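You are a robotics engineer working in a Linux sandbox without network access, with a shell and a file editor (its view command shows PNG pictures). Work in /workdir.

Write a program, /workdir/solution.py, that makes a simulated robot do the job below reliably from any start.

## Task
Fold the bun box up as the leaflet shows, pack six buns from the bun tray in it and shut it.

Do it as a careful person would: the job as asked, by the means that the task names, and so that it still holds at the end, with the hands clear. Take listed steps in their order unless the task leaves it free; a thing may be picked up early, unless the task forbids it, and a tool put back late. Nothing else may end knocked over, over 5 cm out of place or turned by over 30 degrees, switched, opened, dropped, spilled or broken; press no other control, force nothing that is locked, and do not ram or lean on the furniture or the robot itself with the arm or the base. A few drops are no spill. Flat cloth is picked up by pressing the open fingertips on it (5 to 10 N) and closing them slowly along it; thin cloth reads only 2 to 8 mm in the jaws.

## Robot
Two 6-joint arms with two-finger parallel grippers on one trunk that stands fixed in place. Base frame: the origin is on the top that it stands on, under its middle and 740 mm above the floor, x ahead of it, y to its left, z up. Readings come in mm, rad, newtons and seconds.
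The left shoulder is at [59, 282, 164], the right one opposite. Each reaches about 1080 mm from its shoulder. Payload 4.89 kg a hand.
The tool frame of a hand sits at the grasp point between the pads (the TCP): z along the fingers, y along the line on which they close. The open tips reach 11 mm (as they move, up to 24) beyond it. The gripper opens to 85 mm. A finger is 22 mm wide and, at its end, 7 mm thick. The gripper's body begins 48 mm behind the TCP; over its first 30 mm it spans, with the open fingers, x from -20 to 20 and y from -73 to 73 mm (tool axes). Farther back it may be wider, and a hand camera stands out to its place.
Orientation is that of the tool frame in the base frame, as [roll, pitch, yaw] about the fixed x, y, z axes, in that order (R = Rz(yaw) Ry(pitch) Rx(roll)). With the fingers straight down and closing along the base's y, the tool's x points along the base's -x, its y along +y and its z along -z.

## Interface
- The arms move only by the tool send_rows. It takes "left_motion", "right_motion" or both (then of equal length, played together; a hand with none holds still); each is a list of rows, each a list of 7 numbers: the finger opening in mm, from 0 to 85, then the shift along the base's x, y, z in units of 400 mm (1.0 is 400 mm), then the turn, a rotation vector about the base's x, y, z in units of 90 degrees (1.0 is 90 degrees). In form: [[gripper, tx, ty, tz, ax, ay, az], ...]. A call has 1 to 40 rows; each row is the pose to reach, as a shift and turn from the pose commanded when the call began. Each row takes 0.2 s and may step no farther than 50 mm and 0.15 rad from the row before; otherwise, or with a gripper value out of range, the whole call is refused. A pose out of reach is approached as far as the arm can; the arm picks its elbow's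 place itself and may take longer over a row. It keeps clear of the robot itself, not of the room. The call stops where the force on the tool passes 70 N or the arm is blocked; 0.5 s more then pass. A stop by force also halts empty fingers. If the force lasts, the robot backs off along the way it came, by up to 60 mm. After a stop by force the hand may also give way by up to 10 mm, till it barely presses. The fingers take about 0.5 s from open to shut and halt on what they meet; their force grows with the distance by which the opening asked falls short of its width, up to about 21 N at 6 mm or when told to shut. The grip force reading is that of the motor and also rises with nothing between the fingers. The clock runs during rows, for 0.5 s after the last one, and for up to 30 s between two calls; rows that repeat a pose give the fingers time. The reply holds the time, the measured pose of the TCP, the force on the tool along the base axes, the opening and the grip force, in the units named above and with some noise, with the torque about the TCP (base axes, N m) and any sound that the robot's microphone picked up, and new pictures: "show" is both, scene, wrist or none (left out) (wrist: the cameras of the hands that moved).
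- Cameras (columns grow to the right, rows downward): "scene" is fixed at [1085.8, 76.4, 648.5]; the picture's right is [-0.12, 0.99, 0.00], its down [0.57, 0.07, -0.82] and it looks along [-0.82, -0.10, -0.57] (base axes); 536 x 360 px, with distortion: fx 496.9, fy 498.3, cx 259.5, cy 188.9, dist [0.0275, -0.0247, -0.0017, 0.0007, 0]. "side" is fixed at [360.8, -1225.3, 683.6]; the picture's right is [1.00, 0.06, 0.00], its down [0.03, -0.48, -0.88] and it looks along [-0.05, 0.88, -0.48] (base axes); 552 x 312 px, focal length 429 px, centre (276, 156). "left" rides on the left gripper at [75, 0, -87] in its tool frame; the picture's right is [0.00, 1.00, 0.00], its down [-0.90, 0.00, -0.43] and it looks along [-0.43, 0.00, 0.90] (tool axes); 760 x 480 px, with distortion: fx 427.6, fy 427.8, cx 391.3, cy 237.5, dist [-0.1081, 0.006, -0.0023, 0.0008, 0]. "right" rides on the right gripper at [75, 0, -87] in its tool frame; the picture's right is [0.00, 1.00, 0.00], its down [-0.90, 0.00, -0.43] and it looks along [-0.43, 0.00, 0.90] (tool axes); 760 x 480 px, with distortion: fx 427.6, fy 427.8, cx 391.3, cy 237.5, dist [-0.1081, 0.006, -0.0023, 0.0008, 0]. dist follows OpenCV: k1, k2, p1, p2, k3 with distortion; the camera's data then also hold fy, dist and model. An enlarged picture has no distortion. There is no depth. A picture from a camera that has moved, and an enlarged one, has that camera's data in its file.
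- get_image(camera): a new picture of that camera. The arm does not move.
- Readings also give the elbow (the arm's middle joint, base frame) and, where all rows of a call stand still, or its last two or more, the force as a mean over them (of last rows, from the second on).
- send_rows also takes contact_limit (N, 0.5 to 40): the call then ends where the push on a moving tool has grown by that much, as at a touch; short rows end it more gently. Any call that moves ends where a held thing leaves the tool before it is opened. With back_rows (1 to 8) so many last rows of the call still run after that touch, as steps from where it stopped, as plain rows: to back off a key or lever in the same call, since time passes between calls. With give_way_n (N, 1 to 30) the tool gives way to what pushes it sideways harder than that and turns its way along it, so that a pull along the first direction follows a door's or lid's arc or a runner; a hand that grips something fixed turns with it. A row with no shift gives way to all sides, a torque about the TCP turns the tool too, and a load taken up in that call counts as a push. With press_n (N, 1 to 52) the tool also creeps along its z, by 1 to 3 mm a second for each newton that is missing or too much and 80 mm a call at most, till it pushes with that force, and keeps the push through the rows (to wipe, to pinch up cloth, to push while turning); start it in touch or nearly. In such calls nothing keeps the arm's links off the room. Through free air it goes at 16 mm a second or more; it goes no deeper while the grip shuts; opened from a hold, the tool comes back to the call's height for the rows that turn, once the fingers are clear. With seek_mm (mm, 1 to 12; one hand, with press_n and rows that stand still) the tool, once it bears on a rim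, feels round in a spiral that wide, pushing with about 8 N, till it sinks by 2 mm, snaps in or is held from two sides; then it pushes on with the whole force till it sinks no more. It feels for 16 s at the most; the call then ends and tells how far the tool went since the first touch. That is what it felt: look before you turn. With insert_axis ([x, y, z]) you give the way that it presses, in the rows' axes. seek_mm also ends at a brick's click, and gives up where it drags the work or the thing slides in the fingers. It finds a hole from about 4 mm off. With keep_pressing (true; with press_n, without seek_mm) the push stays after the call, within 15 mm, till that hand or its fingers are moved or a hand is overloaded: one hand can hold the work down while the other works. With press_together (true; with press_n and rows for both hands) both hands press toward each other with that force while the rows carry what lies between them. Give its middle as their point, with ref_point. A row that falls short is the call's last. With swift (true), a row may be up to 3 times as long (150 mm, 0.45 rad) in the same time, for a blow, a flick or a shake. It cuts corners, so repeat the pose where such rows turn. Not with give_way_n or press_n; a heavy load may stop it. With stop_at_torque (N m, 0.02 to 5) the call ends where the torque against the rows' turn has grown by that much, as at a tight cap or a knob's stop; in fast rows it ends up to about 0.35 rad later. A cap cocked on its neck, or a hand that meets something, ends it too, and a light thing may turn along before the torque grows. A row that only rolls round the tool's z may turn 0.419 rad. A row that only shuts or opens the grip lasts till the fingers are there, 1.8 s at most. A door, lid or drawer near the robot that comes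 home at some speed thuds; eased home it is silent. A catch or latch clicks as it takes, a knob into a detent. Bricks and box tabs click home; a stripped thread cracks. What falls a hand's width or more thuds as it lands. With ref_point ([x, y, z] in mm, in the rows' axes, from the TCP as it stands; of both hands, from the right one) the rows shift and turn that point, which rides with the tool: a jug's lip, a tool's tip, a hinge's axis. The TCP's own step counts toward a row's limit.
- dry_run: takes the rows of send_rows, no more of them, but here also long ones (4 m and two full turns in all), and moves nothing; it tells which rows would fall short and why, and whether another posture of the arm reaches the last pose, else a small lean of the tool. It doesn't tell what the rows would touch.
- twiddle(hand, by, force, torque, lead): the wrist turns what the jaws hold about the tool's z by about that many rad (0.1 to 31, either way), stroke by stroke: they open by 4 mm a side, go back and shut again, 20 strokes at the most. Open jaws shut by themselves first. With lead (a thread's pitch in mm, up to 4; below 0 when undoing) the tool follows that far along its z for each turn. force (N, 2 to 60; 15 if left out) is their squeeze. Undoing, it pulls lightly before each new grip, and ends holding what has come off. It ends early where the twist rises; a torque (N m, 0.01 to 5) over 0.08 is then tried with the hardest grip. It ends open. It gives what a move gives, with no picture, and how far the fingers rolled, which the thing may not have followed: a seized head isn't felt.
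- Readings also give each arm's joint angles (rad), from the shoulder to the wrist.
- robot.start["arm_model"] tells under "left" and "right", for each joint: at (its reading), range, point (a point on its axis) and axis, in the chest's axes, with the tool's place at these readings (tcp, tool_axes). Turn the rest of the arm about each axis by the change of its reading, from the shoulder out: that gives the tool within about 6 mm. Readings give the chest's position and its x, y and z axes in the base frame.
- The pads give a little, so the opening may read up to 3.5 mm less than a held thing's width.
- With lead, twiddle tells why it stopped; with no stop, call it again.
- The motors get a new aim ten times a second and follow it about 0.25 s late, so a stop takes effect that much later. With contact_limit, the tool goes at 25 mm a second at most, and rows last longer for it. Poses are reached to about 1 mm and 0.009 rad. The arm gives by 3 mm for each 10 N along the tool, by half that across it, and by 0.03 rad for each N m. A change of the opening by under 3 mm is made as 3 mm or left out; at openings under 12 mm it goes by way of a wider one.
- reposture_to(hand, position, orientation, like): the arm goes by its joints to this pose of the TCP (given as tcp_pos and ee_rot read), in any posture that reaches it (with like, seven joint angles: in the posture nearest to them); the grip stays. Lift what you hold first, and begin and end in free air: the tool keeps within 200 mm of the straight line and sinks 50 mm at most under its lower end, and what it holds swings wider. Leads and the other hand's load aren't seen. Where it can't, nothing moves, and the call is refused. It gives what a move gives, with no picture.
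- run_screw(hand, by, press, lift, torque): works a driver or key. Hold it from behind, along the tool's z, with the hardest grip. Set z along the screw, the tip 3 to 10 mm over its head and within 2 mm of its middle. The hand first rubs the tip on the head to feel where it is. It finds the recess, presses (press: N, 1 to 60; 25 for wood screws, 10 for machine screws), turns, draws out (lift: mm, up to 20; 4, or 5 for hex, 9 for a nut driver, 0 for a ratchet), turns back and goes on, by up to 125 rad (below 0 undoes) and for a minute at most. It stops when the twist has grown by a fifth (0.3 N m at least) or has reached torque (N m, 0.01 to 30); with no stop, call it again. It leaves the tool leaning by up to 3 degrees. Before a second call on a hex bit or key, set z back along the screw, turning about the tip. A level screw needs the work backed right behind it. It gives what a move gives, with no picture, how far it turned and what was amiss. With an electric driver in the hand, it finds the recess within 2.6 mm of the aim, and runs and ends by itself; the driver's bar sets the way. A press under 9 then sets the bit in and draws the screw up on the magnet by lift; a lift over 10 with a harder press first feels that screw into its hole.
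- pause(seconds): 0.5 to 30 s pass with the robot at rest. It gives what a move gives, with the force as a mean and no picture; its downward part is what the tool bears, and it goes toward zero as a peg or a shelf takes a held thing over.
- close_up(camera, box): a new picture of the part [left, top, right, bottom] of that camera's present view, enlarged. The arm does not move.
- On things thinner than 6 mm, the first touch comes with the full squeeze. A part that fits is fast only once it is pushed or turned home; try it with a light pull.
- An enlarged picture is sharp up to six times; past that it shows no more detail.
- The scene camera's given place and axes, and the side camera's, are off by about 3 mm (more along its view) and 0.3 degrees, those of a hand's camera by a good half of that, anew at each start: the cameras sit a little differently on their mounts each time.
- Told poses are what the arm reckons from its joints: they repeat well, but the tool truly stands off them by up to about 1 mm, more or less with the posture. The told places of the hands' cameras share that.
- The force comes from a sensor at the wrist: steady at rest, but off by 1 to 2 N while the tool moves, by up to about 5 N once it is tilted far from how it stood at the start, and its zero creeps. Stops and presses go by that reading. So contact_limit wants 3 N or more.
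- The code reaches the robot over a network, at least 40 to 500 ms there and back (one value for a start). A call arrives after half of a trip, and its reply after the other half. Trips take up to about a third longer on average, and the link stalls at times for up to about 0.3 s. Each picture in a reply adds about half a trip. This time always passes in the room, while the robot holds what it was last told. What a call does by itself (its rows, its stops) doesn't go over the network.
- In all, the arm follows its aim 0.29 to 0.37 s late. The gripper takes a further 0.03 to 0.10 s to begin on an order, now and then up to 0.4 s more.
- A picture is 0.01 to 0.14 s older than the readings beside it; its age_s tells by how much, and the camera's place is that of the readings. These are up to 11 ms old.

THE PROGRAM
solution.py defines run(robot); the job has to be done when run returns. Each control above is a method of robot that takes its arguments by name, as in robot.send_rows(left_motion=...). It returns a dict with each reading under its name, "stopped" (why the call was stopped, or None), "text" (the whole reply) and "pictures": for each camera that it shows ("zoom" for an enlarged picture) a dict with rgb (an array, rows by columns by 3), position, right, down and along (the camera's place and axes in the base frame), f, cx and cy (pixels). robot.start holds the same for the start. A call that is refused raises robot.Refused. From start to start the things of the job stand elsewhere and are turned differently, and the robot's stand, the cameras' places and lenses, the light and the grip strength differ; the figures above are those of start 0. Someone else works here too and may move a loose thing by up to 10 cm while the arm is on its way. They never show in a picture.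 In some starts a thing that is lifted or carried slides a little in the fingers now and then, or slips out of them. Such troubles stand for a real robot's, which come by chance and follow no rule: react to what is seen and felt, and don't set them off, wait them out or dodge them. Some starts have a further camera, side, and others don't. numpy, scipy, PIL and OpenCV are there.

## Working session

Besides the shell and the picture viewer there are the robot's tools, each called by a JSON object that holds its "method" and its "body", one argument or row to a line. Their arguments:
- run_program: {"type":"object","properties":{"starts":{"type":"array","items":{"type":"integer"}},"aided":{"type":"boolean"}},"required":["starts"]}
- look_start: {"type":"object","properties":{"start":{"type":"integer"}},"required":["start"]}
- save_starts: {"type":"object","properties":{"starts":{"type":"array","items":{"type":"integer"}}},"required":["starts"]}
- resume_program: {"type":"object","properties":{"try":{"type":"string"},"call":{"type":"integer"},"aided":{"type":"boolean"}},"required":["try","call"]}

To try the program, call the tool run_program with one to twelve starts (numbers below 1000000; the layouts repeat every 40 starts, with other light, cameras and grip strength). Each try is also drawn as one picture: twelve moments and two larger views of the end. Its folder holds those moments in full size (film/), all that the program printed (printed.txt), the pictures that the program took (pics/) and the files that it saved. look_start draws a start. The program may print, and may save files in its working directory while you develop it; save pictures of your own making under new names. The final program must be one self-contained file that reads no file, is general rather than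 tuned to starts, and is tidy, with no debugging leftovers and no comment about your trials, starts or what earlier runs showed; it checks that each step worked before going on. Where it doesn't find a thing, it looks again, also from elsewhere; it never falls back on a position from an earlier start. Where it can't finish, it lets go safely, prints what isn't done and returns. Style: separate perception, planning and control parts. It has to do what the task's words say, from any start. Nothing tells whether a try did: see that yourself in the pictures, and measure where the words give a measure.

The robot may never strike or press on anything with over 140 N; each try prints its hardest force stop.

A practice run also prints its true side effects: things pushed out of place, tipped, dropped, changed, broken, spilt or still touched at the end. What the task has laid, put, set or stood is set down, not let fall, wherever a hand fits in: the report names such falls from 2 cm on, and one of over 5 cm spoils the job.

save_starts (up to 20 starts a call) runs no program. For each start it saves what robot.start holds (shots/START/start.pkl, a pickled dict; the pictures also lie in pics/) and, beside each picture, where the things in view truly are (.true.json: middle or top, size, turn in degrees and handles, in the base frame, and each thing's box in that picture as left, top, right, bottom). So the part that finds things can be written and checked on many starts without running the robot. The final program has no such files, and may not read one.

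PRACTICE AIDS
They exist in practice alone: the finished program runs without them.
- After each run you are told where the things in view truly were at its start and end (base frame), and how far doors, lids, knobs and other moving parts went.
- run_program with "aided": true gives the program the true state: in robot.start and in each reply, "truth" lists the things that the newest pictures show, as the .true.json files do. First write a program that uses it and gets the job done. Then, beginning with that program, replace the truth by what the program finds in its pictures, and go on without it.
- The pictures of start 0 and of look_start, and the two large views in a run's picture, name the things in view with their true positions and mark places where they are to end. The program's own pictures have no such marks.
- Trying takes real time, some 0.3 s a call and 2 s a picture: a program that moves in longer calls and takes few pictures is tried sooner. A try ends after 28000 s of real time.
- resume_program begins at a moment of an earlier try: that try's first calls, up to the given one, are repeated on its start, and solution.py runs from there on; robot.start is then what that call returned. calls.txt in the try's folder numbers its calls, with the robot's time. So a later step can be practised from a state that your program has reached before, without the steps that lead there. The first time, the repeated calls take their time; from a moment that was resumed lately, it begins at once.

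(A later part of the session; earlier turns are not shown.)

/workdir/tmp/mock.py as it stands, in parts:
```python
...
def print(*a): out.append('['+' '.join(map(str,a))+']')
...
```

```bash
cd /workdir && cat src/40_room.py src/44_plan.py
```

```text
# ---------------------------------------------------------------- planning: the room

TABLE_DEPTH = 890
ARMS_APART = 8
MAP_STEP = 3
PASSING_OUT, PASSING_HEIGHTS = (280, 310, 340, 420, 520, 620), (150, 210, 280, 350)


def grown(group, by):
    return group._replace(r=group.r + by)


def middle_of(group):
    return Capsules((2 * group.a + group.b) / 3, (group.a + 2 * group.b) / 3, group.r)


def lying(spot, group):
    return Capsules(to_world(spot, group.a), to_world(spot, group.b), group.r)


def rectangle_distance(spot, points, middle, half):
    beyond = abs(to_local(spot, points)[..., :2] - middle) - half
    return norm(np.maximum(beyond, 0)) + np.minimum(beyond.max(-1), 0)


def leaflet_distance(spot, points):
    return rectangle_distance(spot, points, (0, 100), (LEAFLET_HALF_WIDTH, 100))


def box_capsules(folds):
    """The edges and diagonals of the panels that stand off the table, in the box frame."""
    items = [((0, 0, -50), (0, 0, -50), 0)]
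    for name, frame in panel_frames(folds).items():
        corners = on_panel(frame, PANELS[name].outline)
        if corners[:, 2].max() > 8 and name != 'rim':
            items += [(corners[i - 1], corners[i], 2) for i in range(len(corners))]
            items += [(corners[i], corners[i + 2], 2) for i in range(2)]
    return capsules(*items)


def box_points(*shapes):
    """Points along the box's edges in each of these shapes, in the box frame."""
    points = np.vstack([on_panel(frame, np.vstack([along_outline(PANELS[name].outline, 35)[0],
                                                   PANELS[name].outline]))
                        for folds in shapes for name, frame in panel_frames(folds).items()])
    return points[np.unique(np.round(points / (12, 12, 45) + (0, 0, 0.4)), axis=0,
                            return_index=True)[1]]


def bun_capsule(bun):
    return capsules((bun + 10 * UP, bun + 10 * UP, BUN_RADIUS + 3))


class Caution:
    """What is kept free round the robot's body and between the arms; more once that was too little."""

    def __init__(self):
        self.forget()

    def forget(self):
        extra = KEPT_FREE[:, None] + ARMS_APART / 2 + np.zeros(len(KEPT_FREE))
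        extra[:HAND + 1, HAND + 1] += 16
        self.to_body, self.to_arm = 0, np.float32(extra + extra.T)

    def learn(self, blocked):
        if 'other arm' not in str(blocked):
            self.to_body += 8
            return
        margins = distances(*blocked.bodies) - self.to_arm
        margins[HAND + 1:, HAND + 1:] = np.inf
        more = np.where(margins < margins.min() + 10, np.maximum(margins, 0) + 14, 0)
        self.to_arm += np.maximum(more, more.T)

    def between(self, one, two):
        """The margin between two arms; `two` may hold several poses."""
        return (distances(one, two) - np.tile(self.to_arm, len(two.r) // len(ARM_RADII))).min((-1, -2))


class Room:
    """What the arms and the box have to keep clear of. A margin below 0 is too close."""

    def __init__(self, edge, leaflet, tray, buns, caution, home=None):
        """`home` is the leaflet's own place, which is kept free while it stands elsewhere."""
        self.edge, self.leaflet, self.tray, self.buns = edge, leaflet, tray, buns
        self.caution, self.home = caution, leaflet if home is None else home
        across = LEAFLET_HALF_WIDTH - 10
        self.board = lying(leaflet, capsules(*[(*on_leaflet([(-across, v), (across, v)]), 42)
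                                               for v in np.linspace(20, LEAFLET_LENGTH - 15, 6)]))
        self.free = self.free_maps()
        self.swings = dict.fromkeys(HANDS, (-180, 180))
        self.swings = {hand: self.swing_range(hand) for hand in HANDS}

    def having(self, **changes):
        return Room(**{'edge': self.edge, 'leaflet': self.leaflet, 'tray': self.tray,
                       'buns': self.buns, 'caution': self.caution, 'home': self.home, **changes})

    def swing_range(self, hand):
        """How far an arm can swing to each side before the room stops it."""
        for inward in (10, 30, 50):
            stances = np.array([[[(way * bearing - SIDE[hand] * inward, out, height, 0, 0, 0)
                                  for bearing in range(0, 160, 2)]
                                 for out, height in itertools.product(PASSING_OUT, PASSING_HEIGHTS)]
                                for way in (-1, 1)], float)
            arm = Arm(hand, posed(hand, stances, 0))
            passed = arm.swing[np.minimum.accumulate(self.arm_margin(arm), -1) > 0]
            if len(passed):
                break
        return passed.min(initial=0), passed.max(initial=0)

    def keep_within(self, room):
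        """Lets the arms swing only as far as they could in another room as well."""
        self.swings = {hand: np.clip(self.swings[hand], *room.swings[hand]) for hand in HANDS}

    def inside(self, points):
        """How far points lie in from the table's front edge."""
        return to_local(self.edge, points)[..., 1]

    def on_tray(self, bun):
        return rectangle_distance(self.tray, bun, 0, TRAY_HALF) < 0

    def things(self, but=None):
        """The tray, the buns and the leaflet, as what a hand may not touch; but for one of them.

        The fingers that take a bun from the tray stay above its rim.
        """
        things = [bun_capsule(bun) for bun in self.buns if bun is not but]
        if but is None or but is self.board or not self.on_tray(but):
            rim = vec(*(TRAY_HALF - 4), 6) * [(1, 1, 1), (1, -1, 1), (-1, -1, 1), (-1, 1, 1)]
            things.append(lying(self.tray, capsules(*[(rim[i - 1], rim[i], 11) for i in range(4)])))
        return join(*things, *[self.board] * (but is not self.board))

    def leaflet_margin(self, body):
        """How far the shoulder and the upper arm are from the leaflet and the room behind it."""
        up = body.b[..., 1, :] - body.a[..., 1, :]
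        points = [body.a[..., 0, :], body.b[..., 0, :], body.a[..., 1, :] + up / 6,
                  body.a[..., 1, :] + up / 3]
        x, y, z = np.moveaxis(to_local(self.leaflet, points), -1, 0)
        outside = np.stack([z * sin(LEAFLET_LEAN) - y * cos(LEAFLET_LEAN),
                            abs(x) - LEAFLET_HALF_WIDTH,
                            y * sin(LEAFLET_LEAN) + z * cos(LEAFLET_LEAN) - LEAFLET_LENGTH], -1)
        return (norm(np.maximum(outside, 0)) + np.minimum(outside.max(-1), 0)).min(0) - 62

    def arm_margin(self, arm, things=None):
        body = arm.body
        depth = np.maximum(self.inside(body.a), self.inside(body.b)) + body.r
        height = (np.minimum(body.a[..., 2], body.b[..., 2]) - body.r)[..., WRIST:FINGERS]
        fixed = join(grown(MAST, 10), grown(PEDESTAL[other(arm.hand)], 20))
        low, high = self.swings[arm.hand]
        return np.minimum.reduce([
            8 * np.minimum(arm.swing - low, high - arm.swing) + 10,
            arm.own_margin() - 6 - self.caution.to_body / 2,
            clearance(some(body, slice(2, None)), fixed) - self.caution.to_body,
            clearance(middle_of(some(body, [WRIST - 1])), MAST) - 56 - self.caution.to_body,
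            TABLE_DEPTH - 15 - depth.max(-1), height.min(-1), self.leaflet_margin(body),
            clearance(some(body, slice(2, HAND)), self.board),
            clearance(some(body, slice(HAND, None)), things or self.things())])

    def free_maps(self):
        """From above: the margin of card that lies flat, stands as a wall, or stands higher.

        Flat card slides under the robot's feet.
        """
        at = table_grid(0, MAP_STEP)
        flat = np.minimum.reduce([
            rectangle_distance(self.tray, at, 0, TRAY_HALF) - 8, TABLE_DEPTH - 20 - self.inside(at),
            leaflet_distance(self.leaflet, at) - 25, leaflet_distance(self.home, at) - 25])
        base = np.minimum(*(norm(at[..., :2] - shoulder[:2]) for shoulder in SHOULDER.values()))
        mast = [norm(at - x * X) - radius for x, radius in ((30, 45), (0, 60), (-60, 70))]
        wall = np.minimum.reduce([flat, *mast, base - 88])
        return np.stack([flat, wall, np.minimum(wall, base - 215)])

    def box_margin(self, spots, points):
        """The margin of the box's points at each of the spots."""
        at = (points[:, 0] + 1j * points[:, 1]) * np.exp(1j * np.radians(spots[:, 2:]))
        cells = [np.clip(np.int_((part + spots[:, i:i + 1] - TABLE_LOW[i]) / MAP_STEP),
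                         0, self.free.shape[1 + i] - 1) for i, part in enumerate((at.real, at.imag))]
        return self.free[(np.digitize(points[:, 2], (5, 90)), *cells)].min(1) - self.caution.to_body / 2

    def support(self, spots, points):
        """How far the outermost of these points of the box frame lies inside the table's edge."""
        at = dot(yaw_matrix(spots[:, 2])[:, None], np.asarray(points, float)[..., None, :])
        return self.inside(at + (spots * (1, 1, 0))[:, None]).min(-1)
# ---------------------------------------------------------------- planning: where the box goes

Task = namedtuple('Task', 'name hands')
State = namedtuple('State', 'spot folds stages')  # within a stage, the tasks may come in any order
Choice = namedtuple('Choice', 'cost step spot hand work hold')
Carry = namedtuple('Carry', 'hand grip path')
Turn = namedtuple('Turn', 'carries choice then')

STEADY = [(0, -10, 0), (0, 50, 0)]  # the box's weight bears between these points


def tight(margin):
    """The cost of a narrow margin."""
    return 4 * np.maximum(20 - margin, 0)


def rows_of(pose, index):
    return Pose(*(field[index] for field in pose))


def arm_rows(arm, index):
    return Capsules(arm.body.a[index], arm.body.b[index], arm.body.r)


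def each_placed(spots, pose):
    """Like placed, but with poses of their own for each spot."""
    M = yaw_matrix(spots[:, 2])[:, None]
    return Pose(dot(M, pose.p[..., None, :]) + (spots * (1, 1, 0))[:, None], M @ pose.R, pose.gap)


def work_margin(room, spots, hand, work):
    """The margin of one arm that goes one way, with the box at each of the spots."""
    margin = room.support(spots, work.bears) - 12
    if work.touch:
        finger, edge = (room.support(spots, [point]) for point in work.touch)
        margin = np.minimum(margin, 4 * np.maximum(finger - 4, -8 - np.maximum(finger, edge)))
    for part in (slice(2), slice(2, None)):
        open_ = np.flatnonzero(margin > 0)
        if len(open_):
            arm = Arm(hand, placed(spots[open_], rows_of(work.poses, part)))
            margin[open_] = np.minimum(margin[open_], room.arm_margin(arm).min(1))
    return margin


def with_holds(room, step, hand, spots, options, spare, random, tries=2500):
    """Pairs options (spot, work, margin) with ways for the other hand to hold the box."""
    s, w, margin = options
    each = max(1, tries // len(s))
    o, h = np.array([(i, k) for i in range(len(s))
                     for k in random.permutation(step.pairs[w[i]])[:each]], int).reshape(-1, 2).T
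    holder = Arm(other(hand), each_placed(spots[s[o]], rows_of(step.holding, h)))
    bears = np.array([hold.bears[0] for hold in step.holds])[h, None]
    margin = np.minimum.reduce([margin[o], room.arm_margin(holder).min(1),
                                room.support(spots[s[o]], bears) - 25])
    worker = Arm(hand, each_placed(spots[s], stack([step.works[k].poses for k in w])))
    first = step.works[0].alone
    for i, j in [(first, 0)] + [(i, -1) for i in range(first, worker.roll.shape[1])]:
        left = np.flatnonzero(margin > spare)
        apart = room.caution.between(arm_rows(worker, (o[left], i)), arm_rows(holder, (left, j)))
        margin[left] = np.minimum(margin[left], apart)
    return [(s[o[k]], w[o[k]], margin[k], step.holds[h[k]]) for k in np.flatnonzero(margin > spare)]


def choose(room, step, hand, spots, costs, spare, random):
    """The cheapest way for a hand to do a step with the box at one of the spots, or None."""
    place = room.box_margin(spots, step.points)
    usable = np.flatnonzero(place > spare - 5)
    options = [(s, w, margin, None) for w, work in enumerate(step.works) if len(usable)
               for s, margin in zip(usable, work_margin(room, spots[usable], hand, work))
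               if margin > spare]
    if options and step.holds:
        columns = [np.array(column) for column in list(zip(*options))[:3]]
        options = with_holds(room, step, hand, spots, columns, spare, random)
    choices = []
    for s, w, margin, hold in options:
        cost = costs[s] + step.works[w].cost + tight(min(margin, place[s] + 10))
        if hold:
            cost += hold.cost + step.works[w].beside(hold) / 2
        choices.append(Choice(cost, step, spots[s], hand, step.works[w], hold))
    return cheapest(choices)


def cheapest(choices):
    return min(filter(None, choices), key=lambda choice: choice.cost, default=None)


class Moves:
    """The spots that the box can be slid to from where it lies, and the way to each."""

    CELL = vec(25, 25, 5)

    def __init__(self, room, spot, folds):
        self.room, self.grips = room, grips_of(folds)
        turns = np.arange(-36, 36) if folds else [0]
        cells = np.stack(np.meshgrid(np.arange(-20, 21), np.arange(-20, 21), turns), -1).reshape(-1, 3)
        spots, home = spot + cells * self.CELL, ~cells.any(1)
        margin = np.minimum(room.support(spots, STEADY) - 40, 700 - norm(spots[:, :2]))
        points, on_table = box_points(folds), margin > -20
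        margin[on_table] = np.minimum(margin[on_table],
                                      in_parts(lambda part: room.box_margin(part, points), spots[on_table]))
        keep = (margin > min(0, margin[home][0] - 1)) | home
        self.spots, self.margin = spots[keep], np.maximum(margin[keep], 1)
        self.links = self.link(cells[keep])
        self.costs = np.where(home[keep], 0, np.inf)
        self.near = np.isfinite(self.spread(self.costs, self.margin)[0])
        self.legs = {}

    def link(self, cells):
        """The pairs of neighbouring cells, and how far they lie apart."""
        cells = cells - cells.min(0) + 1
        number = np.full(cells.max(0) + 2, -1)
        number[tuple(cells.T)] = np.arange(len(cells))
        if number.shape[2] > 3:
            number[..., 0], number[..., -1] = number[..., -2], number[..., 1]
        links = []
        for way in itertools.product((-1, 0, 1), repeat=3):
            ahead = number[tuple((cells + way).T)]
            there = np.flatnonzero(ahead >= 0)
            links.append((there, ahead[there], 0 * there + norm(self.CELL * way * (1, 1, 3)) / 4))
        return [np.concatenate(column) for column in zip(*links)]

    def spread(self, costs, margin):
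        """The least cost of each spot from starts with these costs, and the spot before it."""
        one, two, length = self.links
        free, starts, count = margin[two] > 0, np.flatnonzero(np.isfinite(costs)), len(costs)
        weights = np.r_[length[free] * (1 + tight(margin[two[free]]) / 40), costs[starts] + 100]
        graph = csr_matrix((weights, (np.r_[one[free], 0 * starts + count], np.r_[two[free], starts])),
                           (count + 1,) * 2)
        return [found[:count] for found in dijkstra(graph, indices=count, return_predecessors=True)]

    def arm_margin(self, hand, poses, which):
        return in_parts(lambda spots: self.room.arm_margin(Arm(hand, placed(spots, poses))), self.spots[which])

    def extend(self, leans):
        """Adds the spots that one more leg reaches, with a grip that leans so. Gives the new ones."""
        before, legs = self.costs.copy(), dict(self.legs)
        taken = np.flatnonzero(np.isfinite(before))
        for hand, grip in itertools.product(HANDS, self.grips):
            if grip.lean not in leans:
                continue
            starts, margin = before + grip.cost, self.margin * self.near
            starts[taken[self.arm_margin(hand, grip.poses, taken).min(1) < 0]] = np.inf
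            if np.isinf(starts).all():
                continue
            margin[self.near] = np.minimum(margin[self.near], self.arm_margin(hand, grip.down, self.near))
            costs, previous = self.spread(starts, margin)
            better = np.flatnonzero(costs < self.costs)
            self.costs[better] = costs[better]
            self.legs.update(dict.fromkeys(better, (hand, grip, previous, legs)))
        new = np.flatnonzero(np.isinf(before) & np.isfinite(self.costs))
        return new[np.argsort(self.costs[new])]

    def samples(self, random, best):
        """Batches of ever costlier spots, for as long as they may beat the best choice so far."""
        for leans in ([0], [0, -25, 25], [0, -25, 25]):
            order = self.extend(leans)
            order = order[random.random(len(order)) < 250 / np.arange(1, len(order) + 1) ** 0.8]
            for part in np.array_split(order, 1 + len(order) // 150):
                if len(part) and not (best() and best().cost < self.costs[part[0]] + 40):
                    yield part
            if best():
                return

    def carries(self, spot):
        found, legs, index = [], self.legs, norm(self.spots - spot).argmin()
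        while index in legs:
            hand, grip, previous, legs = legs[index]
            path = [index]
            while previous[path[0]] < len(previous):
                path.insert(0, previous[path[0]])
            found, index = [Carry(hand, grip, self.spots[path])] + found, path[0]
        return found


def without(stages, name, hand):
    """The stages that are left once a hand has done all it can of the tasks of this name."""
    first = tuple(task for task in stages[0] if task.name != name or hand not in task.hands)
    return (first,) * bool(first) + stages[1:]


def cell_of(spot):
    return round(spot[0]), round(spot[1]), round(spot[2]) % 360


class Planner:
    """Finds the order of the tasks, the spot and the hands for each, and the carries between them."""

    def __init__(self, room, tried, random):
        self.room, self.tried, self.random = room, tried, random
        self.dead_ends = set()

    def options(self, state):
        """Each step that may come next, with a hand to do it."""
        steps = {name: make_step(name, state.folds) for name in dict(state.stages[0])}
        for name, step in steps.items():
            for i, work in enumerate(step.works):
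                work.cost += 30 * self.tried[name, i]
        return [(steps[name], hand) for name, hand in
                sorted({(task.name, hand) for task in state.stages[0] for hand in task.hands})]

    def best_at(self, state, options, spots, costs, spare):
        choices = []
        for step, hand in options:
            left = without(state.stages, step.name, hand)
            allowed = [(left, cell_of(spot)) not in self.dead_ends for spot in spots]
            choices.append(choose(self.room, step, hand, spots[allowed], costs[allowed], spare, self.random))
        return cheapest(choices)

    def next_turn(self, state):
        """The cheapest turn from a state. If there is none, notes a dead end."""
        options, carries = self.options(state), []
        best = self.best_at(state, options, state.spot[None], vec(0), 0)
        if not best or best.cost > 120:
            moves = Moves(self.room, state.spot, state.folds)
            for part in moves.samples(self.random, lambda: best):
                choice = self.best_at(state, options, moves.spots[part], moves.costs[part], 5)
                if choice and (not best or choice.cost < best.cost):
                    best, carries = choice, moves.carries(choice.spot)
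            if not best:
                self.dead_ends |= {(state.stages, cell_of(spot))
                                   for spot in moves.spots[np.isfinite(moves.costs)]}
                return None
        return Turn(carries, best, State(best.spot, best.step.after,
                                         without(state.stages, best.step.name, best.hand)))

    def plan(self, start):
        """The turns that do the whole job; where there is no room for that, as many as there is for."""
        turns, longest, setbacks = [], [], 0
        while setbacks < 8:
            state = turns[-1].then if turns else start
            if not state.stages:
                break
            if following := self.next_turn(state):
                turns = turns + [following]
                longest = max(longest, turns, key=len)
            else:
                turns, setbacks = turns[:-1], setbacks + (1 if turns else 4)
        return longest if setbacks >= 8 else turns


def still_fits(room, spot, choice, random):
    step = choice.step.only(choice.work, choice.hold)
    return bool(choose(room, step, choice.hand, spot[None], [0], -5, random))


def leaflet_aside(room):
    """Where the leaflet leaves the nearer shoulder free to swing, and by how much more it then can."""
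    hand = min(HANDS, key=lambda hand: norm(SHOULDER[hand][:2] - room.leaflet[:2]))
    away = -np.sign(to_local(room.leaflet, SHOULDER[hand])[0]) * heading(room.leaflet[2])
    spots = [room.leaflet + shift * away for shift in (60, 85, 110, 135, 160)]
    gains = [np.ptp(room.having(leaflet=spot).swings[hand]) - np.ptp(room.swings[hand]) for spot in spots]
    enough = next(spot for spot, gain in zip(spots, gains) if gain > max(gains) - 3)
    return enough + 20 * away, max(gains)


def plan_leaflet_grips(room, things, goal, tried):
    """Hands and grips with which to slide the leaflet to a goal, the best first."""
    options, rooms = [], (room, room.having(leaflet=goal))
    for hand, slant in itertools.product(HANDS, (-45, -35, -20, 0, 20, 35, 45)):
        grips = [LeafletGrip(slant, *way)
                 for way in itertools.product(range(-195, 196, 15), (0, 10, 17, 24, 31), (1, -1))]
        poses = stack([grip.poses for grip in grips])
        margins = np.minimum(*(each.arm_margin(Arm(hand, placed(each.leaflet, poses)), things).min(1)
                               for each in rooms))
        costs = np.where(margins > -10, tight(margins + 5) + [grip.cost for grip in grips], np.inf)
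        options.append((costs.min() + 20 * tried['leaflet', slant], hand, grips[costs.argmin()]))
    return [option[1:] for option in sorted(options, key=lambda option: option[0]) if option[0] < np.inf]


def plan_bun_grips(room, things, bun, now):
    """For each hand that can take a bun, its best poses over and round it. They lean only if they must."""
    grips, floor = {}, TRAY_FLOOR * room.on_tray(bun)
    for leans in ([0], [-7, 7], [-14, 14]):
        Rs = [tool_axes(leaning(heading(yaw + 90), lean), heading(yaw))
              for lean in leans for yaw in range(0, 360, 15)]
        poses = [around_bun(bun, R, floor)._replace(gap=gap) for R in Rs for gap in (70, 60)]
        both = stack([stack([hover(pose, 125), pose]) for pose in poses])
        for hand in HANDS:
            arm = Arm(hand, both)
            margin = room.arm_margin(arm, things).min(1)
            costs = tight(margin) - 2 * both.gap[:, 1] + abs(arm.roll[:, 1] - Arm(hand, now[hand]).roll) / 10
            if margin.max() > 0:
                grips[hand] = rows_of(both, np.where(margin > 0, costs, np.inf).argmin())
        if grips:
            break
    return grips


def plan_looks(room, things, now, point):
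    """Hands and poses from which a hand's camera looks down on a point, the best first."""
    options = []
    for hand in HANDS:
        Rs = [tool_axes(DOWN, heading(yaw)) for yaw in range(0, 360, 30)]
        aside = [(distance, distance * heading(way)) for distance in (0, 60, 120, 180)
                 for way in range(0, 360, 45 if distance else 360)]
        poses = stack([Pose(vec(*point[:2], 240 + distance / 2) + shift + 45 * R[:, 0], R, 85)
                       for distance, shift in aside for R in Rs])
        arm = Arm(hand, poses)
        costs = (np.repeat([distance for distance, _ in aside], len(Rs)) + norm(poses.p - now[hand].p) / 10
                 + abs(arm.roll - stance_of(hand, now[hand])[5]) / 6)
        costs[room.arm_margin(arm, things) < 15] = np.inf
        options += [(costs[i], hand, rows_of(poses, i)) for i in np.argsort(costs)[:1] if costs[i] < np.inf]
    return [option[1:] for option in sorted(options, key=lambda option: option[0])]
```

```bash
cd /workdir && cat dev/trace.py; cat tmp/L.py; cat lg sum mkd; ls; ls tries 2>/dev/null | tail -15
```

```text
# ======== development tracing
import time, builtins, pickle, traceback
_t0 = time.time(); _DRY = 1
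_log = open('log.txt', 'w')
_N = {'calls': 0, 'clock': 0, 'job': None, 'truth': {}, 'looks': 0, 'pics': []}
def print(*a): builtins.print(f"[{_N['calls']}|{_N['clock']:.0f}|{time.time()-_t0:.0f}]", *a, file=_log, flush=True)
np.set_printoptions(precision=1, suppress=True, linewidth=250)
class _Robot:
    def __init__(s, robot): s.r = robot; s.start = robot.start; s.Refused = robot.Refused
    def __getattr__(s, name):
        def call(**k):
            _N['calls'] += name != 'dry_run' or _DRY
            r = getattr(s.r, name)(**k); _N['clock'] = r.get('clock', _N['clock'])
            for t in r.get('truth', []): _N['truth'][t['name'] if t['name'] != 'bun' else ('bun', len(_N['truth']))] = t
            if name == 'dry_run' and 'short' in r['text']: print('DRY', r['text'][:250])
            if name == 'get_image': _N['pics'].append((k['camera'], r['pictures'][k['camera']]))
            if name == 'send_rows':
                h = 'left' if 'left_motion' in k else 'right'
                extra = [l for l in r['text'].split('\n') if l and not l.startswith(('left_', 'right_', 'chest', 'clock', 'left joints', 'right joints', 'stopped', 'stops so'))]
                who = [f.name for f in traceback.extract_stack()[:-1] if f.name not in ('call', 'move', 'fly', '<lambda>', 'run', '<module>', 'w')][-2:]
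                p = vec(*r[h+'_tcp_pos']); j = _N['job']
                loc = to_local(j.spot, p) if j and j.spot is not None else p
                print('  ', '/'.join(who), h[0], len(k[h+'_motion']), loc, 'F', r[h+'_force'], 'O', r[other(h)+'_force'], 'g', r[h+'_finger_gap'], r[h+'_finger_force'], (r['stopped'] or '').replace('the force on the tool changed by as much as was asked', 'TOUCH').split(';')[0], ' | '.join(extra)[:250])
            return r
        return call
def _wrap(owner, name, before=None, after=None):
    f = getattr(owner, name) if not isinstance(owner, dict) else owner[name]
    def w(*a, **k):
        if before: before(*a, **k)
        t = time.time(); r = f(*a, **k)
        if after: after(r, time.time()-t, *a, **k)
        return r
    owner.__setitem__(name, w) if isinstance(owner, dict) else setattr(owner, name, w)
def _short(n): return n[8:].replace('left', 'l').replace('right', 'r').replace(' lid ', ' ').replace('front ear', 'fe').replace('back ear', 'be')
def _views0(arms, *a): _N['truth'] = {}; _N['pics'] = []
def _views1(r, t, arms, *a):
    j = _N['job']; _N['looks'] += 1
    pics = {c: {**p, 'rgb': cv2.imencode('.png', p['rgb'])[1]} for c, p in _N['pics']}
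    pickle.dump(dict(pics=pics, poses={h: tuple(arms.measured(h)) for h in HANDS}, truth=list(_N['truth'].values()), spot=j.spot, folds=j.folds, filled=j.filled, call=_N['calls']), open(f"look{_N['looks']:03d}.pkl", 'wb'))
_wrap(Arms, 'views', _views0, _views1)
def _fit(f, t, views, spot, folds, *a):
    b = _N['truth'].get('bun box'); e = ''
    if b: d = f.spot - (*b['centre'][:2], b['yaw']); d[2] = wrap(d[2]); e = f"ERR {d} tilt {b['tilt']}"
    print(f"look{_N['looks']} fit", f.spot, f'share {f.share:.2f} sd {f.error:.1f}', e, f'{t:.1f}s', {_short(n): t['now'] for n, t in _N['truth'].items() if 'now' in t and n.startswith('bun box') and abs(t['now']) > .5})
_wrap(globals(), 'fit_box', None, _fit)
_wrap(globals(), 'shows_rather', None, lambda r, t, *a: print(f'rather {r:.2f}'))
def _plans(r, t, *a): print('PLANNED', len(r), r and not r[-1].then.stages, f'cost {sum(x.choice.cost for x in r):.0f} {t:.0f}s')
_wrap(Planner, 'plan', None, _plans)
_wrap(Job, 'carry', lambda j, hand, grip, path: print('CARRY', hand, type(grip).__name__, grip.lean, path[0], path[-1]))
def _plan(c, t, *a):
    lean = lambda w: round(float(np.degrees(np.arccos(min(1, -w.poses.R[1][2, 2])))))
    print('PLAN', c.step.name, c.hand, f'cost {c.cost:.0f} lean {lean(c.work)}', c.hold and (c.hold.poses.p[1], lean(c.hold)), c.spot)
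_wrap(Job, 'get_ready', None, _plan)
def _state(j, *a):
    r = j.room; L = lambda v: np.round(v, 1).tolist()
    print('STATE', repr(dict(call=_N['calls'], spot=L(j.spot), folds={k: float(v) for k, v in j.folds.items()}, done=j.done, filled=sorted(j.filled), room=[L(r.edge), L(r.leaflet), L(r.tray), L(r.buns), L(r.home)], rest={h: [np.round(v, 4).tolist() for v in p] for h, p in j.rest.items()})))
for _n in ('next_step', 'slide_leaflet', 'tidy_up'): _wrap(Job, _n, _state)
_wrap(globals(), 'search_leaflet', None, lambda r, t, *a: print('LEAFLET', r[0], f'{r[1]:.1f} {t:.1f}s'))
_wrap(globals(), 'search_table_edge', None, lambda r, t, *a: print('EDGE', r[0], f'{r[1]:.1f} {t:.1f}s'))
_wrap(globals(), 'search_tray', None, lambda r, t, *a: print('TRAY', r[0], np.round(r[1] * 100), _N['truth'].get('bun tray', {}).get('centre'), _N['truth'].get('bun tray', {}).get('yaw')))
_wrap(Job, 'reach_for_leaflet', None, lambda r, t, j, goal: print('LGRIP', r[0], r[1].slant, r[1].down.p, r[1].down.R[:, 2] * 100, r[1].cost, j.room.leaflet, goal))
def _buns(r, t, *a):
    T = [vec(*v['centre']) for k, v in _N['truth'].items() if k[0] == 'bun']
    print('BUNS', len(r), 'of', len(T), [(np.round(b[:2]).tolist(), T and round(float(min(norm(b[:2] - x[:2]) for x in T)), 1)) for b in r])
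_wrap(globals(), 'find_buns', None, _buns)
_REF = []
def _learn(c, b):
    print('LEARN', b)
    if b.bodies:
        m = distances(*b.bodies) - Caution().to_arm; i = np.unravel_index(m.argmin(), m.shape); print('   nearest', i, round(float(m.min())))
        _REF.append((str(b), [tuple(x) for x in b.bodies])); pickle.dump(_REF, open('refusals.pkl', 'wb'))
_wrap(Caution, 'learn', _learn)
def _init(r, t, j, robot):
    _N['job'] = j
    S = globals().get('RESUME')
    if S:
        _N['calls'] = S['call']; j.spot = vec(*S['spot']); j.folds, j.done, j.filled = S['folds'], S['done'], set(S['filled'])
        edge, leaflet, tray, buns, home = S['room']
        j.room = Room(vec(*edge), vec(*leaflet), vec(*tray), [vec(*v) for v in buns], j.caution, None if home == leaflet else vec(*home))
        j.rest = {h: Pose(np.array(p), np.array(R), g) for h, (p, R, g) in S['rest'].items()}
_wrap(Job, '__init__', None, _init)
_run = run
def run(robot):
    try: _run(_Robot(robot))
    except Exception: print(traceback.format_exc())
    print('END')
exec(open('/workdir/tmp/P.py').read())
def look(f):
    D=pickle.load(open(f,'rb'));A={h:Arm(h,Pose(*D['poses'][h])).body for h in HANDS};V=[]
    for c,p in D['pics'].items():
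        p={**p,'rgb':cv2.imdecode(p['rgb'],1)}
        B=join(MAST,*PEDESTAL.values(),*[some(A[h],np.r_[:WRIST,HAND+3:13]) if h==c else A[h] for h in HANDS])
        v=View(p,B,1.5 if c in HANDS else 4);v.name=c;K=np.diag([*v.focal,1]);K[:2,2]=v.centre
        v.rgb=cv2.undistort(p['rgb'],K,vec(*p['dist'])) if p.get('dist') is not None else p['rgb'];V.append(v)
    return V,D
#!/usr/bin/env python3
"""./lg RUN_startN FROM TO : log lines of these calls"""
import sys,re
a,b=int(sys.argv[2]),int(sys.argv[3])
for l in open(f'/workdir/runs/{sys.argv[1]}/log.txt'):
    m=re.match(r'\[(\d+)\|(\d+)\|(\d+)\] +(.*)',l)
    if m and a<=int(m[1])<=b and 'STATE' not in l and (len(sys.argv)<5 or re.search(sys.argv[4],l)):
        t=re.sub(r' +',' ',m[4]).replace(', ',',').replace('[ ','[').replace(' ]',']').replace("'",'')
        t=re.sub(r'stopped in row (\d+) \(\w+ hand\)',r'r\1',t);t=re.sub(r' O \[[^]]*\]',lambda o:'' if max(map(lambda x:abs(float(x)),o[0][4:-1].split(',')))<3 else ' O'+str([round(float(x)) for x in o[0][4:-1].split(',')]).replace(' ',''),t)
        print(m[1],re.sub(r'^\w+/','',t)[:230])
#!/usr/bin/env python3
"""./sum RUN : digest of each start's log"""
import sys,glob,re,itertools
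for d in sorted(glob.glob(f'/workdir/runs/{sys.argv[1]}*')):
    L=open(d+'/log.txt').read().split('\n');out=[]
    for l in L:
        m=re.match(r'\[(\d+)\|(\d+)\|(\d+)\] (.*)',l);c,t=(m[1],m[4]) if m else ('',l)
        if t.startswith('PLAN '):
            n=re.match(r'PLAN (.*) (left|right) cost',t)
            out.append((c,''.join(w[0] for w in n[1].split())+(n[1][-3] if 'wing' in n[1] else n[1][1] if ' ' not in n[1] else '')+n[2][0].upper()))
        elif t.startswith('CARRY'): out.append(('','>'+t[6]))
        elif t.startswith('LGRIP'): out.append((c,'LEAF'))
        elif re.match('Trying|Giving|Not tid|Not done|DRY|.*Error|  File',t): out.append((c,'['+t.replace('Trying again: ','').replace('the ','').split('. Not done')[0][:90]+']'))
    s=[]
    for n,g in itertools.groupby(out,key=lambda x:x[1]):
        g=list(g);s.append(n+(f'x{len(g)}' if len(g)>1 else '')+('@'+g[0][0] if g[0][0] and (n[0] in '[L' or n[:2] in('ba','bu','li') or len(sys.argv)>2) else ''))
    print('==',d.split('/')[-1][4:],L[-2][:25],' '.join(s)[:900])
#!/bin/bash
# dev build; optional: ./mkd TRY CALL  -> resume state from that try's log
cd /workdir; cat src/*.py dev/trace.py > solution.py
if [ -n "$1" ]; then echo "RESUME = $(grep -h "STATE {'call': $2," runs/$1/log.txt | head -1 | sed 's/.*STATE //')" >> solution.py; tail -1 solution.py | cut -c1-150; fi
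python3 -m py_compile solution.py
__pycache__
dev
last
lg
mk
mkd
pics
runs
shots
solution.py
src
start0
sum
tmp
```

```bash
cd /workdir && ./sum 065_start361 v; ./lg 065_start361 275 372 | cut -c1-200
```

```text
== start361 [562|1422|2921] END LEAF@21 >l rwL@67 >l lwR@109 >r rbeR@151 >r lfeL@187 >r rfeL@221 >r lbeL@256 >l frR@292 [front wall did not lock.]@318 frR@323 [front wall did not lock.]@353 frR@358 [front wall did not lock.]@387 frR@392 [front wall did not lock.]@422 frR@427 [front wall did not lock.]@456 frR@461 [front wall did not lock.]@487 frR@492 [Giving up: front wall did not lock]@521 LEAF@533
277 look33 fit [87.7 -161.9 226.8] share 0.92 sd 1.9 0.3s {}
277 look33 fit [87.7 -162. 226.9] share 0.82 sd 1.9 0.2s {}
277 rather 0.96
277 CARRY left Pinch 0 [84.6 -161.9 226.8] [209.6 -186.9 246.8]
279 travel l 20 [-88.9 27.6 139.8] F [0.5,0.3,-0.1] g 35.9 0.1 
281 travel l 10 [-98.8 0.5 124.7] F [-0.7,0.2,0.4] g 35.9 0.0 
284 look34 fit [87.7 -162.3 227.] share 0.92 sd 2.0 0.2s {}
285 lower l 5 [-99.2 0.4 60.4] F [-0.5,0.3,0.3] g 35.9 0.1 
286 grip l 3 [-99.3 0.4 60.6] F [-0.3,0.0,1.6] g 2.9 37.4 
287 carry l 11 [-158.1 72.3 60.5] F [-1.2,0.4,0.8] g 2.9 37.7 
288 grip l 3 [-158.1 72.3 59.6] F [-1.2,0.2,-0.1] g 35.9 0.0 
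289 lift l 4 [-158.1 71.9 125.5] F [-0.3,0.8,0.5] g 35.9 0.1 
292 look35 fit [208.8 -187.5 247.] share 0.90 sd 1.8 0.3s {}
292 PLAN front right cost 195 lean 0 (array([-36.9,31.9,24.9]),24) [209.6 -186.9 246.8]
294 travel l 11 [-36.9 31.9 124.4] F [-1.5,1.2,0.4] g 0.0 34.9 
296 travel r 20 [-15. -195. 175.2] F [-0.3,0.1,-0.5] g 0.0 34.1 
299 look36 fit [207.3 -187.1 247.1] share 0.90 sd 1.8 0.2s {}
300 lower l 6 [-36.8 32.1 34.3] F [-0.9,0.9,0.4] g 0.0 34.4 
301 press l 5 [-36.9 32.6 27.8] F [-10.0,9.8,40.9] g 0.0 32.2 
303 lower r 8 [-14.8 -193.8 28.8] F [-0.6,0.5,0.0] O[-10,9,41] g 0.0 33.7 
304 feel_table r 7 [-15.3 -194.6 23.9] F [-0.9,0.4,0.2] O[-8,7,40] g 0.0 35.1 r7: TOUCH 
305 bear_on_edge r 11 [-14.7 -184.9 24.3] F [-2.3,1.3,-0.5] O[-7,7,40] g 0.0 34.1 r10: TOUCH 
306 bear_on_edge r 18 [-15.6 -187.3 23.9] F [-1.1,0.4,2.0] O[-6,5,39] g 0.0 34.7 
307 bear_on_edge r 5 [-15.7 -183.5 23.9] F [-6.9,2.6,0.5] O[-5,5,39] g 0.0 34.9 
308 lock_front r 14 [-15.5 -152.5 98.5] F [-0.5,0.5,0.2] O[-5,4,38] g 0.0 34.0 
309 lock_front r 22 [-15.6 -29.4 86.1] F [-0.4,0.7,0.1] O[-5,4,39] g 0.0 34.1 
310 lock_front r 6 [-14.9 -52.5 83.4] F [-0.7,0.4,-0.6] O[-5,4,39] g 46.4 0.1 
311 lock_front r 21 [-15.2 -56.5 29.] F [-0.6,0.5,0.1] O[-4,4,38] g 37.6 0.0 
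312 snap_in r 7 [-15.6 -65.3 28.6] F [-0.2,0.3,0.5] O[-4,3,38] g 0.0 30.2 
313 snap_in r 3 [-15.1 -68.6 29.6] F [-0.4,0.6,-0.2] O[-4,3,39] g 0.0 30.8 
314 grip r 3 [-15.1 -68.6 29.7] F [-0.4,0.5,-0.1] O[-4,3,38] g 24.9 0.0 
315 lift r 4 [-15.6 -69.2 94.7] F [-0.4,0.6,-0.3] O[-4,3,38] g 24.9 0.0 
316 lower r 4 [-14.8 -68.9 83.] F [-0.8,0.2,-0.3] O[-4,3,38] g 0.0 34.8 
317 press r 5 [-15.3 -68.5 53.3] F [-0.6,0.3,0.1] O[-4,3,38] g 0.0 34.6 
318 press r 5 [-14.8 -68.6 26.7] F [-2.5,-1.6,12.7] O[-4,3,38] g 0.0 32.5 
318 Trying again: the front wall did not lock.
319 lift l 5 [-37.3 32.2 114.3] F [-1.3,1.3,0.3] O[-2,-2,13] g 0.0 34.5 
320 lift r 5 [-15. -68.8 126.2] F [-0.6,0.7,0.1] g 0.0 34.4 
323 look37 fit [201.1 -185.4 247.3] share 0.71 sd 2.3 0.2s {}
323 PLANNED 8 True cost 1663 30s
323 PLAN front right cost 66 lean 0 (array([0. ,44.8,24.9]),24) [201.1 -185.4 247.3]
325 travel l 10 [0.1 44.6 125.6] F [-1.1,1.0,0.5] g 0.0 34.9 
327 travel r 10 [-0.3 -194.2 175.2] F [-0.4,0.2,-1.1] g 0.0 34.0 
330 look38 fit [209.4 -189.3 246.9] share 0.75 sd 1.9 0.2s {}
331 lower l 6 [0.2 44.8 34.4] F [-1.6,0.8,0.3] g 0.0 34.7 
332 press l 5 [0.5 45.4 27.9] F [-8.3,10.5,40.7] g 0.0 33.2 
334 lower r 8 [0.1 -194.8 29.4] F [-0.5,1.2,-0.2] O[-6,8,40] g 0.0 34.0 
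335 feel_table r 7 [-0. -194.7 24.] F [-0.4,0.3,0.0] O[-6,8,39] g 0.0 34.1 r7: TOUCH 
336 bear_on_edge r 11 [0.4 -190.6 24.2] F [-1.1,0.8,0.1] O[-6,8,39] g 0.0 34.4 r5: TOUCH 
337 bear_on_edge r 18 [-0.7 -193.6 24.1] F [-0.6,0.9,1.2] O[-4,7,40] g 0.0 34.4 
338 bear_on_edge r 5 [-0.3 -188.7 24.3] F [-4.3,1.2,0.3] O[-4,7,39] g 0.0 34.1 
339 bear_on_edge r 3 [-0.1 -188.4 24.1] F [-1.1,0.4,0.1] O[-4,6,39] g 0.0 35.0 r3: TOUCH 
340 bear_on_edge r 18 [-0.1 -191.4 24.] F [-0.8,-0.3,0.3] O[-3,5,38] g 0.0 34.4 
341 bear_on_edge r 5 [-0.3 -187.2 24.5] F [-8.5,3.6,1.4] O[-2,5,38] g 0.0 34.4 
342 lock_front r 14 [0.2 -155.4 97.9] F [-0.8,0.7,-0.4] O[-3,4,38] g 0.0 35.1 
343 lock_front r 22 [0.4 -33.2 86.5] F [-0.9,0.5,0.6] O[-2,4,38] g 0.0 34.8 
344 lock_front r 6 [0.1 -56.1 83.7] F [0.3,-0.3,-0.5] O[-3,4,38] g 46.4 0.1 
345 lock_front r 21 [0.2 -59.6 28.8] F [-0.3,0.5,0.0] O[-2,4,38] g 37.2 0.0 
346 snap_in r 7 [-0.3 -68.8 28.4] F [0.5,0.4,0.2] O[-2,3,38] g 0.0 32.1 
347 snap_in r 3 [0.2 -72.5 29.4] F [0.0,0.1,-0.7] O[-2,4,38] g 0.0 32.8 
348 grip r 3 [0.2 -72.4 29.6] F [0.8,0.0,-0.1] O[-2,4,38] g 24.9 0.0 
349 lift r 4 [0.1 -72.6 95.] F [-0.9,0.2,-0.8] O[-2,3,38] g 24.9 0.0 
350 lower r 4 [0.1 -72.6 83.1] F [-0.2,0.5,-0.1] O[-2,3,38] g 0.0 34.1 
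351 press r 5 [-0.3 -72.4 53.] F [-0.3,0.6,0.7] O[-2,4,38] g 0.0 34.0 
352 press r 5 [-0.2 -72.5 27.3] F [-1.9,-1.0,7.9] O[-2,3,38] g 0.0 34.0 
353 press r 5 [-0.3 -72.6 26.8] F [-4.1,-3.9,21.4] O[-2,3,38] g 0.0 32.7 
353 Trying again: the front wall did not lock.
354 lift l 5 [0.3 44.6 115.1] F [-1.3,0.2,0.7] O[-4,-3,21] g 0.0 34.4 
355 lift r 5 [-0.5 -72.7 124.2] F [-0.4,0.2,-0.9] g 0.0 34.2 
358 look39 fit [212.1 -191. 247.2] share 0.70 sd 2.0 0.3s {}
358 PLANNED 8 True cost 2194 171s
358 PLAN front right cost 81 lean 0 (array([-36.9,31.9,24.9]),24) [212.1 -191. 247.2]
360 travel l 10 [-37.4 32.5 124.4] F [-2.2,0.0,-0.4] g 0.0 34.9 
362 travel r 9 [-14.1 -194.1 174.7] F [-0.5,0.7,-0.3] g 0.0 34.6 
365 look40 fit [212.7 -190.8 247.2] share 0.72 sd 1.9 0.2s {}
366 lower l 6 [-36.4 31.5 34.9] F [-1.3,0.9,0.8] g 0.0 34.6 
367 press l 5 [-36.4 31.9 28.1] F [-9.8,9.6,39.9] g 0.0 32.5 
369 lower r 8 [-15.5 -194.5 30.5] F [-0.2,0.5,0.3] O[-9,9,40] g 0.0 34.5 
370 feel_table r 8 [-15.2 -194.1 24.2] F [-0.3,0.8,0.5] O[-10,6,40] g 0.0 34.0 r8: TOUCH 
371 bear_on_edge r 10 [-15. -191. 24.3] F [-0.8,1.2,-0.5] O[-8,6,39] g 0.0 34.1 r5: TOUCH 
372 bear_on_edge r 18 [-15. -194.6 24.] F [-0.6,0.6,0.8] O[-7,5,39] g 0.0 34.6 
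```

```bash
cd /workdir && ./sum 065_start362 v | cut -c1-400; grep -n "PLAN front" runs/065_start362/log.txt | head -2
```

```text
== start362 [580|1074|1862] END lwR@11 [DRY left hand would fall short: row 23, 24, 25, 26, 27 (row 23: arm would meet other arm; ]@16 rwL@42 lfeL@65 rbeL@84 rfeL@103 >l lbeR@139 frL@158 rwiL@189 lwiR@214 flR@237 >l baR@276 buLx2@299 [jaws did not get bun.]@328 buLx3@348 [left hand: stopped in row 3 (left hand): held thing left tool; commanded pose is now measu]@399 buL@415 buR@433 [right hand: st
128:[158|341|777] PLAN front left cost 96 lean 0 (array([-6.9, 41.9, 24.9]), 24) [ 447.7 -159.4   97.3]
```

```bash
cd /workdir && cat > tmp/fr.py <<'E'
import glob,re,numpy as np
for d in sorted(glob.glob('/workdir/runs/06[345]_*')):
    L=open(d+'/log.txt').read().split('\n')
    for i,l in enumerate(L):
        if 'lock_front' in l and re.search(r'lock_front [lr] 1[45] ',l) and 'bear_on_edge' in L[i-1]:
            j=i
            while 'feel_table' not in L[j] or 'lower' in L[j]: j-=1
            def P(l):
                m=re.search(r'\[([-\d. ]+)\] F \[([^\]]*)\] O \[([^\]]*)\]',l); return [np.array(x.replace(',',' ').split(),float) for x in m.groups()]
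            f=P(L[j]); t=P(L[j+1]); b=P(L[i-1]); u=P(l); v=P(L[i+1])
            print(d[-12:],'n',i-j,'x%.0f tab %.1f touch %.1f bear y %.1f z %.1f F %.1f Fz %.1f | 45: y %.1f z %.1f F %.1f Fz %.1f| hold %.0f %.0f'%(f[0][0],f[0][2],t[0][1],b[0][1],b[0][2],np.hypot(*(b[1]-f[1])[:2]),b[1][2]-f[1][2],u[0][1],u[0][2],np.hypot(*(u[1]-f[1])[:2]),u[1][2]-f[1][2],np.hypot(*b[2][:2]),b[2][2]), 'TOUCH' in L[j])
E
python3 tmp/fr.py
```

```text
063_start280 n 3 x-15 tab 21.3 touch -190.6 bear y -190.5 z 21.9 F 9.1 Fz -0.1 | 45: y -157.2 z 95.1 F 0.4 Fz -0.8| hold 8 42 False
063_start280 n 3 x-15 tab 21.7 touch -186.5 bear y -186.0 z 21.4 F 8.9 Fz 0.4 | 45: y -153.9 z 95.4 F 3.8 Fz 0.2| hold 8 42 False
063_start283 n 4 x0 tab 23.8 touch -185.3 bear y -184.6 z 24.1 F 6.3 Fz 1.7 | 45: y -152.1 z 97.0 F 1.8 Fz -1.9| hold 6 42 True
063_start285 n 3 x-15 tab 21.0 touch -185.8 bear y -185.1 z 22.4 F 8.3 Fz -1.0 | 45: y -153.3 z 95.8 F 4.3 Fz -0.7| hold 8 39 False
063_start290 n 4 x15 tab 24.0 touch -184.6 bear y -183.3 z 24.6 F 8.1 Fz -1.0 | 45: y -151.4 z 97.7 F 2.0 Fz -3.3| hold 5 38 True
063_start291 n 4 x-15 tab 23.8 touch -186.7 bear y -185.8 z 23.9 F 7.2 Fz 2.6 | 45: y -152.9 z 97.6 F 1.8 Fz -1.7| hold 10 40 True
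063_start293 n 3 x16 tab 21.7 touch -184.7 bear y -184.2 z 21.5 F 8.2 Fz -0.3 | 45: y -151.8 z 95.6 F 2.3 Fz -0.8| hold 9 40 False
063_start295 n 3 x-0 tab 21.7 touch -185.1 bear y -184.5 z 21.5 F 9.5 Fz 0.0 | 45: y -152.5 z 95.4 F 4.5 Fz 0.8| hold 5 40 False
063_start299 n 3 x-15 tab 21.4 touch -191.1 bear y -190.7 z 21.9 F 7.9 Fz 0.4 | 45: y -157.7 z 95.8 F 1.0 Fz 0.2| hold 7 38 False
063_start299 n 3 x-15 tab 21.0 touch -192.1 bear y -191.9 z 21.5 F 7.2 Fz -0.1 | 45: y -159.3 z 95.0 F 0.5 Fz -0.8| hold 6 40 False
063_start299 n 3 x-15 tab 21.1 touch -190.4 bear y -189.7 z 22.5 F 8.2 Fz 0.3 | 45: y -156.6 z 96.2 F 0.1 Fz 0.1| hold 8 41 False
063_start299 n 5 x-15 tab 21.6 touch -191.9 bear y -186.6 z 21.9 F 7.6 Fz 3.9 | 45: y -155.7 z 95.1 F 4.4 Fz 2.1| hold 6 39 False
063_start300 n 4 x0 tab 23.6 touch -186.1 bear y -184.8 z 24.1 F 6.7 Fz -0.4 | 45: y -153.0 z 96.7 F 1.9 Fz -1.3| hold 7 41 True
063_start303 n 4 x-15 tab 23.8 touch -186.0 bear y -185.6 z 24.2 F 8.0 Fz -0.9 | 45: y -152.6 z 97.6 F 1.6 Fz -2.7| hold 6 39 True
063_start308 n 4 x16 tab 23.9 touch -186.9 bear y -186.0 z 23.9 F 8.5 Fz 2.4 | 45: y -153.7 z 97.6 F 2.3 Fz -0.9| hold 8 41 True
063_start317 n 4 x-0 tab 24.2 touch -186.0 bear y -184.8 z 24.3 F 6.2 Fz 0.5 | 45: y -153.2 z 98.1 F 1.3 Fz -2.2| hold 6 39 True
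064_start328 n 5 x15 tab 21.8 touch -195.9 bear y -186.9 z 21.7 F 6.0 Fz 0.5 | 45: y -154.8 z 95.9 F 3.6 Fz 0.1| hold 7 39 False
064_start332 n 4 x-15 tab 23.8 touch -187.5 bear y -187.2 z 23.9 F 6.5 Fz 0.6 | 45: y -154.6 z 97.1 F 1.7 Fz -1.6| hold 7 41 True
064_start345 n 4 x14 tab 23.7 touch -185.3 bear y -184.5 z 23.7 F 8.4 Fz 1.3 | 45: y -152.7 z 97.9 F 1.0 Fz -1.7| hold 5 39 True
064_start346 n 4 x16 tab 23.9 touch -187.4 bear y -186.6 z 24.1 F 7.8 Fz 0.0 | 45: y -154.3 z 97.4 F 1.2 Fz -1.9| hold 8 39 True
064_start347 n 5 x15 tab 21.5 touch -195.1 bear y -185.3 z 21.2 F 7.0 Fz -0.1 | 45: y -153.5 z 95.6 F 3.7 Fz 0.7| hold 6 41 False
064_start351 n 4 x15 tab 23.9 touch -184.8 bear y -183.7 z 23.8 F 7.1 Fz 0.5 | 45: y -151.1 z 97.8 F 1.2 Fz -1.6| hold 8 39 True
064_start352 n 5 x15 tab 21.1 touch -194.8 bear y -183.9 z 21.7 F 7.8 Fz 0.4 | 45: y -152.2 z 95.8 F 4.0 Fz -0.2| hold 7 39 False
064_start353 n 4 x-15 tab 23.9 touch -186.7 bear y -185.8 z 24.2 F 8.2 Fz -0.9 | 45: y -154.1 z 97.6 F 1.8 Fz -2.0| hold 7 38 True
064_start354 n 4 x-15 tab 24.1 touch -187.1 bear y -186.4 z 24.2 F 8.4 Fz 2.4 | 45: y -154.5 z 98.2 F 2.4 Fz -1.5| hold 8 40 True
064_start358 n 4 x15 tab 23.9 touch -184.7 bear y -183.9 z 24.2 F 7.0 Fz -1.2 | 45: y -151.6 z 97.1 F 1.3 Fz -2.0| hold 6 41 True
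064_start359 n 5 x-15 tab 21.6 touch -195.2 bear y -187.4 z 21.4 F 6.4 Fz 1.0 | 45: y -155.8 z 95.5 F 3.0 Fz 1.0| hold 8 40 False
065_start361 n 4 x-15 tab 23.9 touch -184.9 bear y -183.5 z 23.9 F 6.4 Fz 0.3 | 45: y -152.5 z 98.5 F 0.4 Fz 0.0| hold 7 39 True
065_start361 n 7 x-0 tab 24.0 touch -190.6 bear y -187.2 z 24.5 F 8.7 Fz 1.4 | 45: y -155.4 z 97.9 F 0.6 Fz -0.4| hold 5 38 True
065_start361 n 7 x-15 tab 24.2 touch -191.0 bear y -187.8 z 23.9 F 7.7 Fz 2.2 | 45: y -155.2 z 97.4 F 0.9 Fz -1.1| hold 6 38 True
065_start361 n 7 x0 tab 24.0 touch -191.0 bear y -187.8 z 23.7 F 8.8 Fz 1.1 | 45: y -156.3 z 97.6 F 0.4 Fz -1.6| hold 7 38 True
065_start361 n 7 x-15 tab 23.9 touch -191.4 bear y -188.8 z 24.1 F 10.1 Fz 2.3 | 45: y -156.7 z 97.3 F 0.6 Fz -1.2| hold 6 38 True
065_start361 n 4 x0 tab 23.9 touch -190.9 bear y -189.0 z 23.9 F 6.1 Fz 3.1 | 45: y -157.6 z 97.6 F 0.5 Fz -0.1| hold 8 40 True
065_start361 n 7 x-15 tab 23.9 touch -190.7 bear y -187.7 z 24.0 F 6.7 Fz 3.4 | 45: y -155.5 z 98.1 F 0.5 Fz -0.7| hold 5 39 True
065_start362 n 5 x15 tab 21.5 touch -195.2 bear y -184.9 z 22.4 F 8.2 Fz -0.5 | 45: y -153.0 z 95.7 F 3.4 Fz -0.9| hold 5 39 False
065_start366 n 5 x-0 tab 20.9 touch -195.6 bear y -186.2 z 22.1 F 9.4 Fz -1.3 | 45: y -154.1 z 95.4 F 3.7 Fz -0.3| hold 6 40 False
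065_start377 n 5 x15 tab 21.4 touch -195.2 bear y -185.8 z 21.2 F 8.4 Fz -0.4 | 45: y -153.6 z 96.1 F 4.1 Fz 0.1| hold 5 40 False
065_start378 n 4 x-15 tab 23.9 touch -187.5 bear y -186.7 z 23.7 F 6.0 Fz 1.7 | 45: y -154.2 z 97.1 F 1.7 Fz -1.0| hold 8 39 True
065_start382 n 4 x-15 tab 24.2 touch -184.3 bear y -183.7 z 25.1 F 7.8 Fz -0.6 | 45: y -151.6 z 98.2 F 1.5 Fz -2.2| hold 7 39 True
065_start384 n 4 x-15 tab 24.1 touch -187.8 bear y -186.9 z 24.1 F 8.7 Fz 0.5 | 45: y -154.4 z 97.7 F 3.0 Fz -1.3| hold 8 41 True
065_start387 n 5 x15 tab 21.8 touch -195.4 bear y -185.0 z 22.1 F 6.4 Fz -0.1 | 45: y -153.4 z 95.5 F 4.2 Fz -0.2| hold 7 38 False
065_start389 n 4 x-15 tab 24.0 touch -185.3 bear y -184.6 z 24.1 F 8.5 Fz 0.9 | 45: y -152.6 z 97.3 F 1.9 Fz -0.9| hold 8 40 True
065_start394 n 4 x-15 tab 23.7 touch -186.2 bear y -185.4 z 23.7 F 9.3 Fz 2.5 | 45: y -153.4 z 97.0 F 2.3 Fz -1.1| hold 9 39 True
065_start395 n 5 x16 tab 21.5 touch -195.7 bear y -185.9 z 21.4 F 7.6 Fz 0.0 | 45: y -153.9 z 95.7 F 3.1 Fz 0.2| hold 7 41 False
065_start396 n 5 x-15 tab 21.6 touch -195.5 bear y -185.9 z 22.0 F 7.8 Fz -1.2 | 45: y -154.1 z 95.7 F 3.6 Fz 0.5| hold 4 40 False
```

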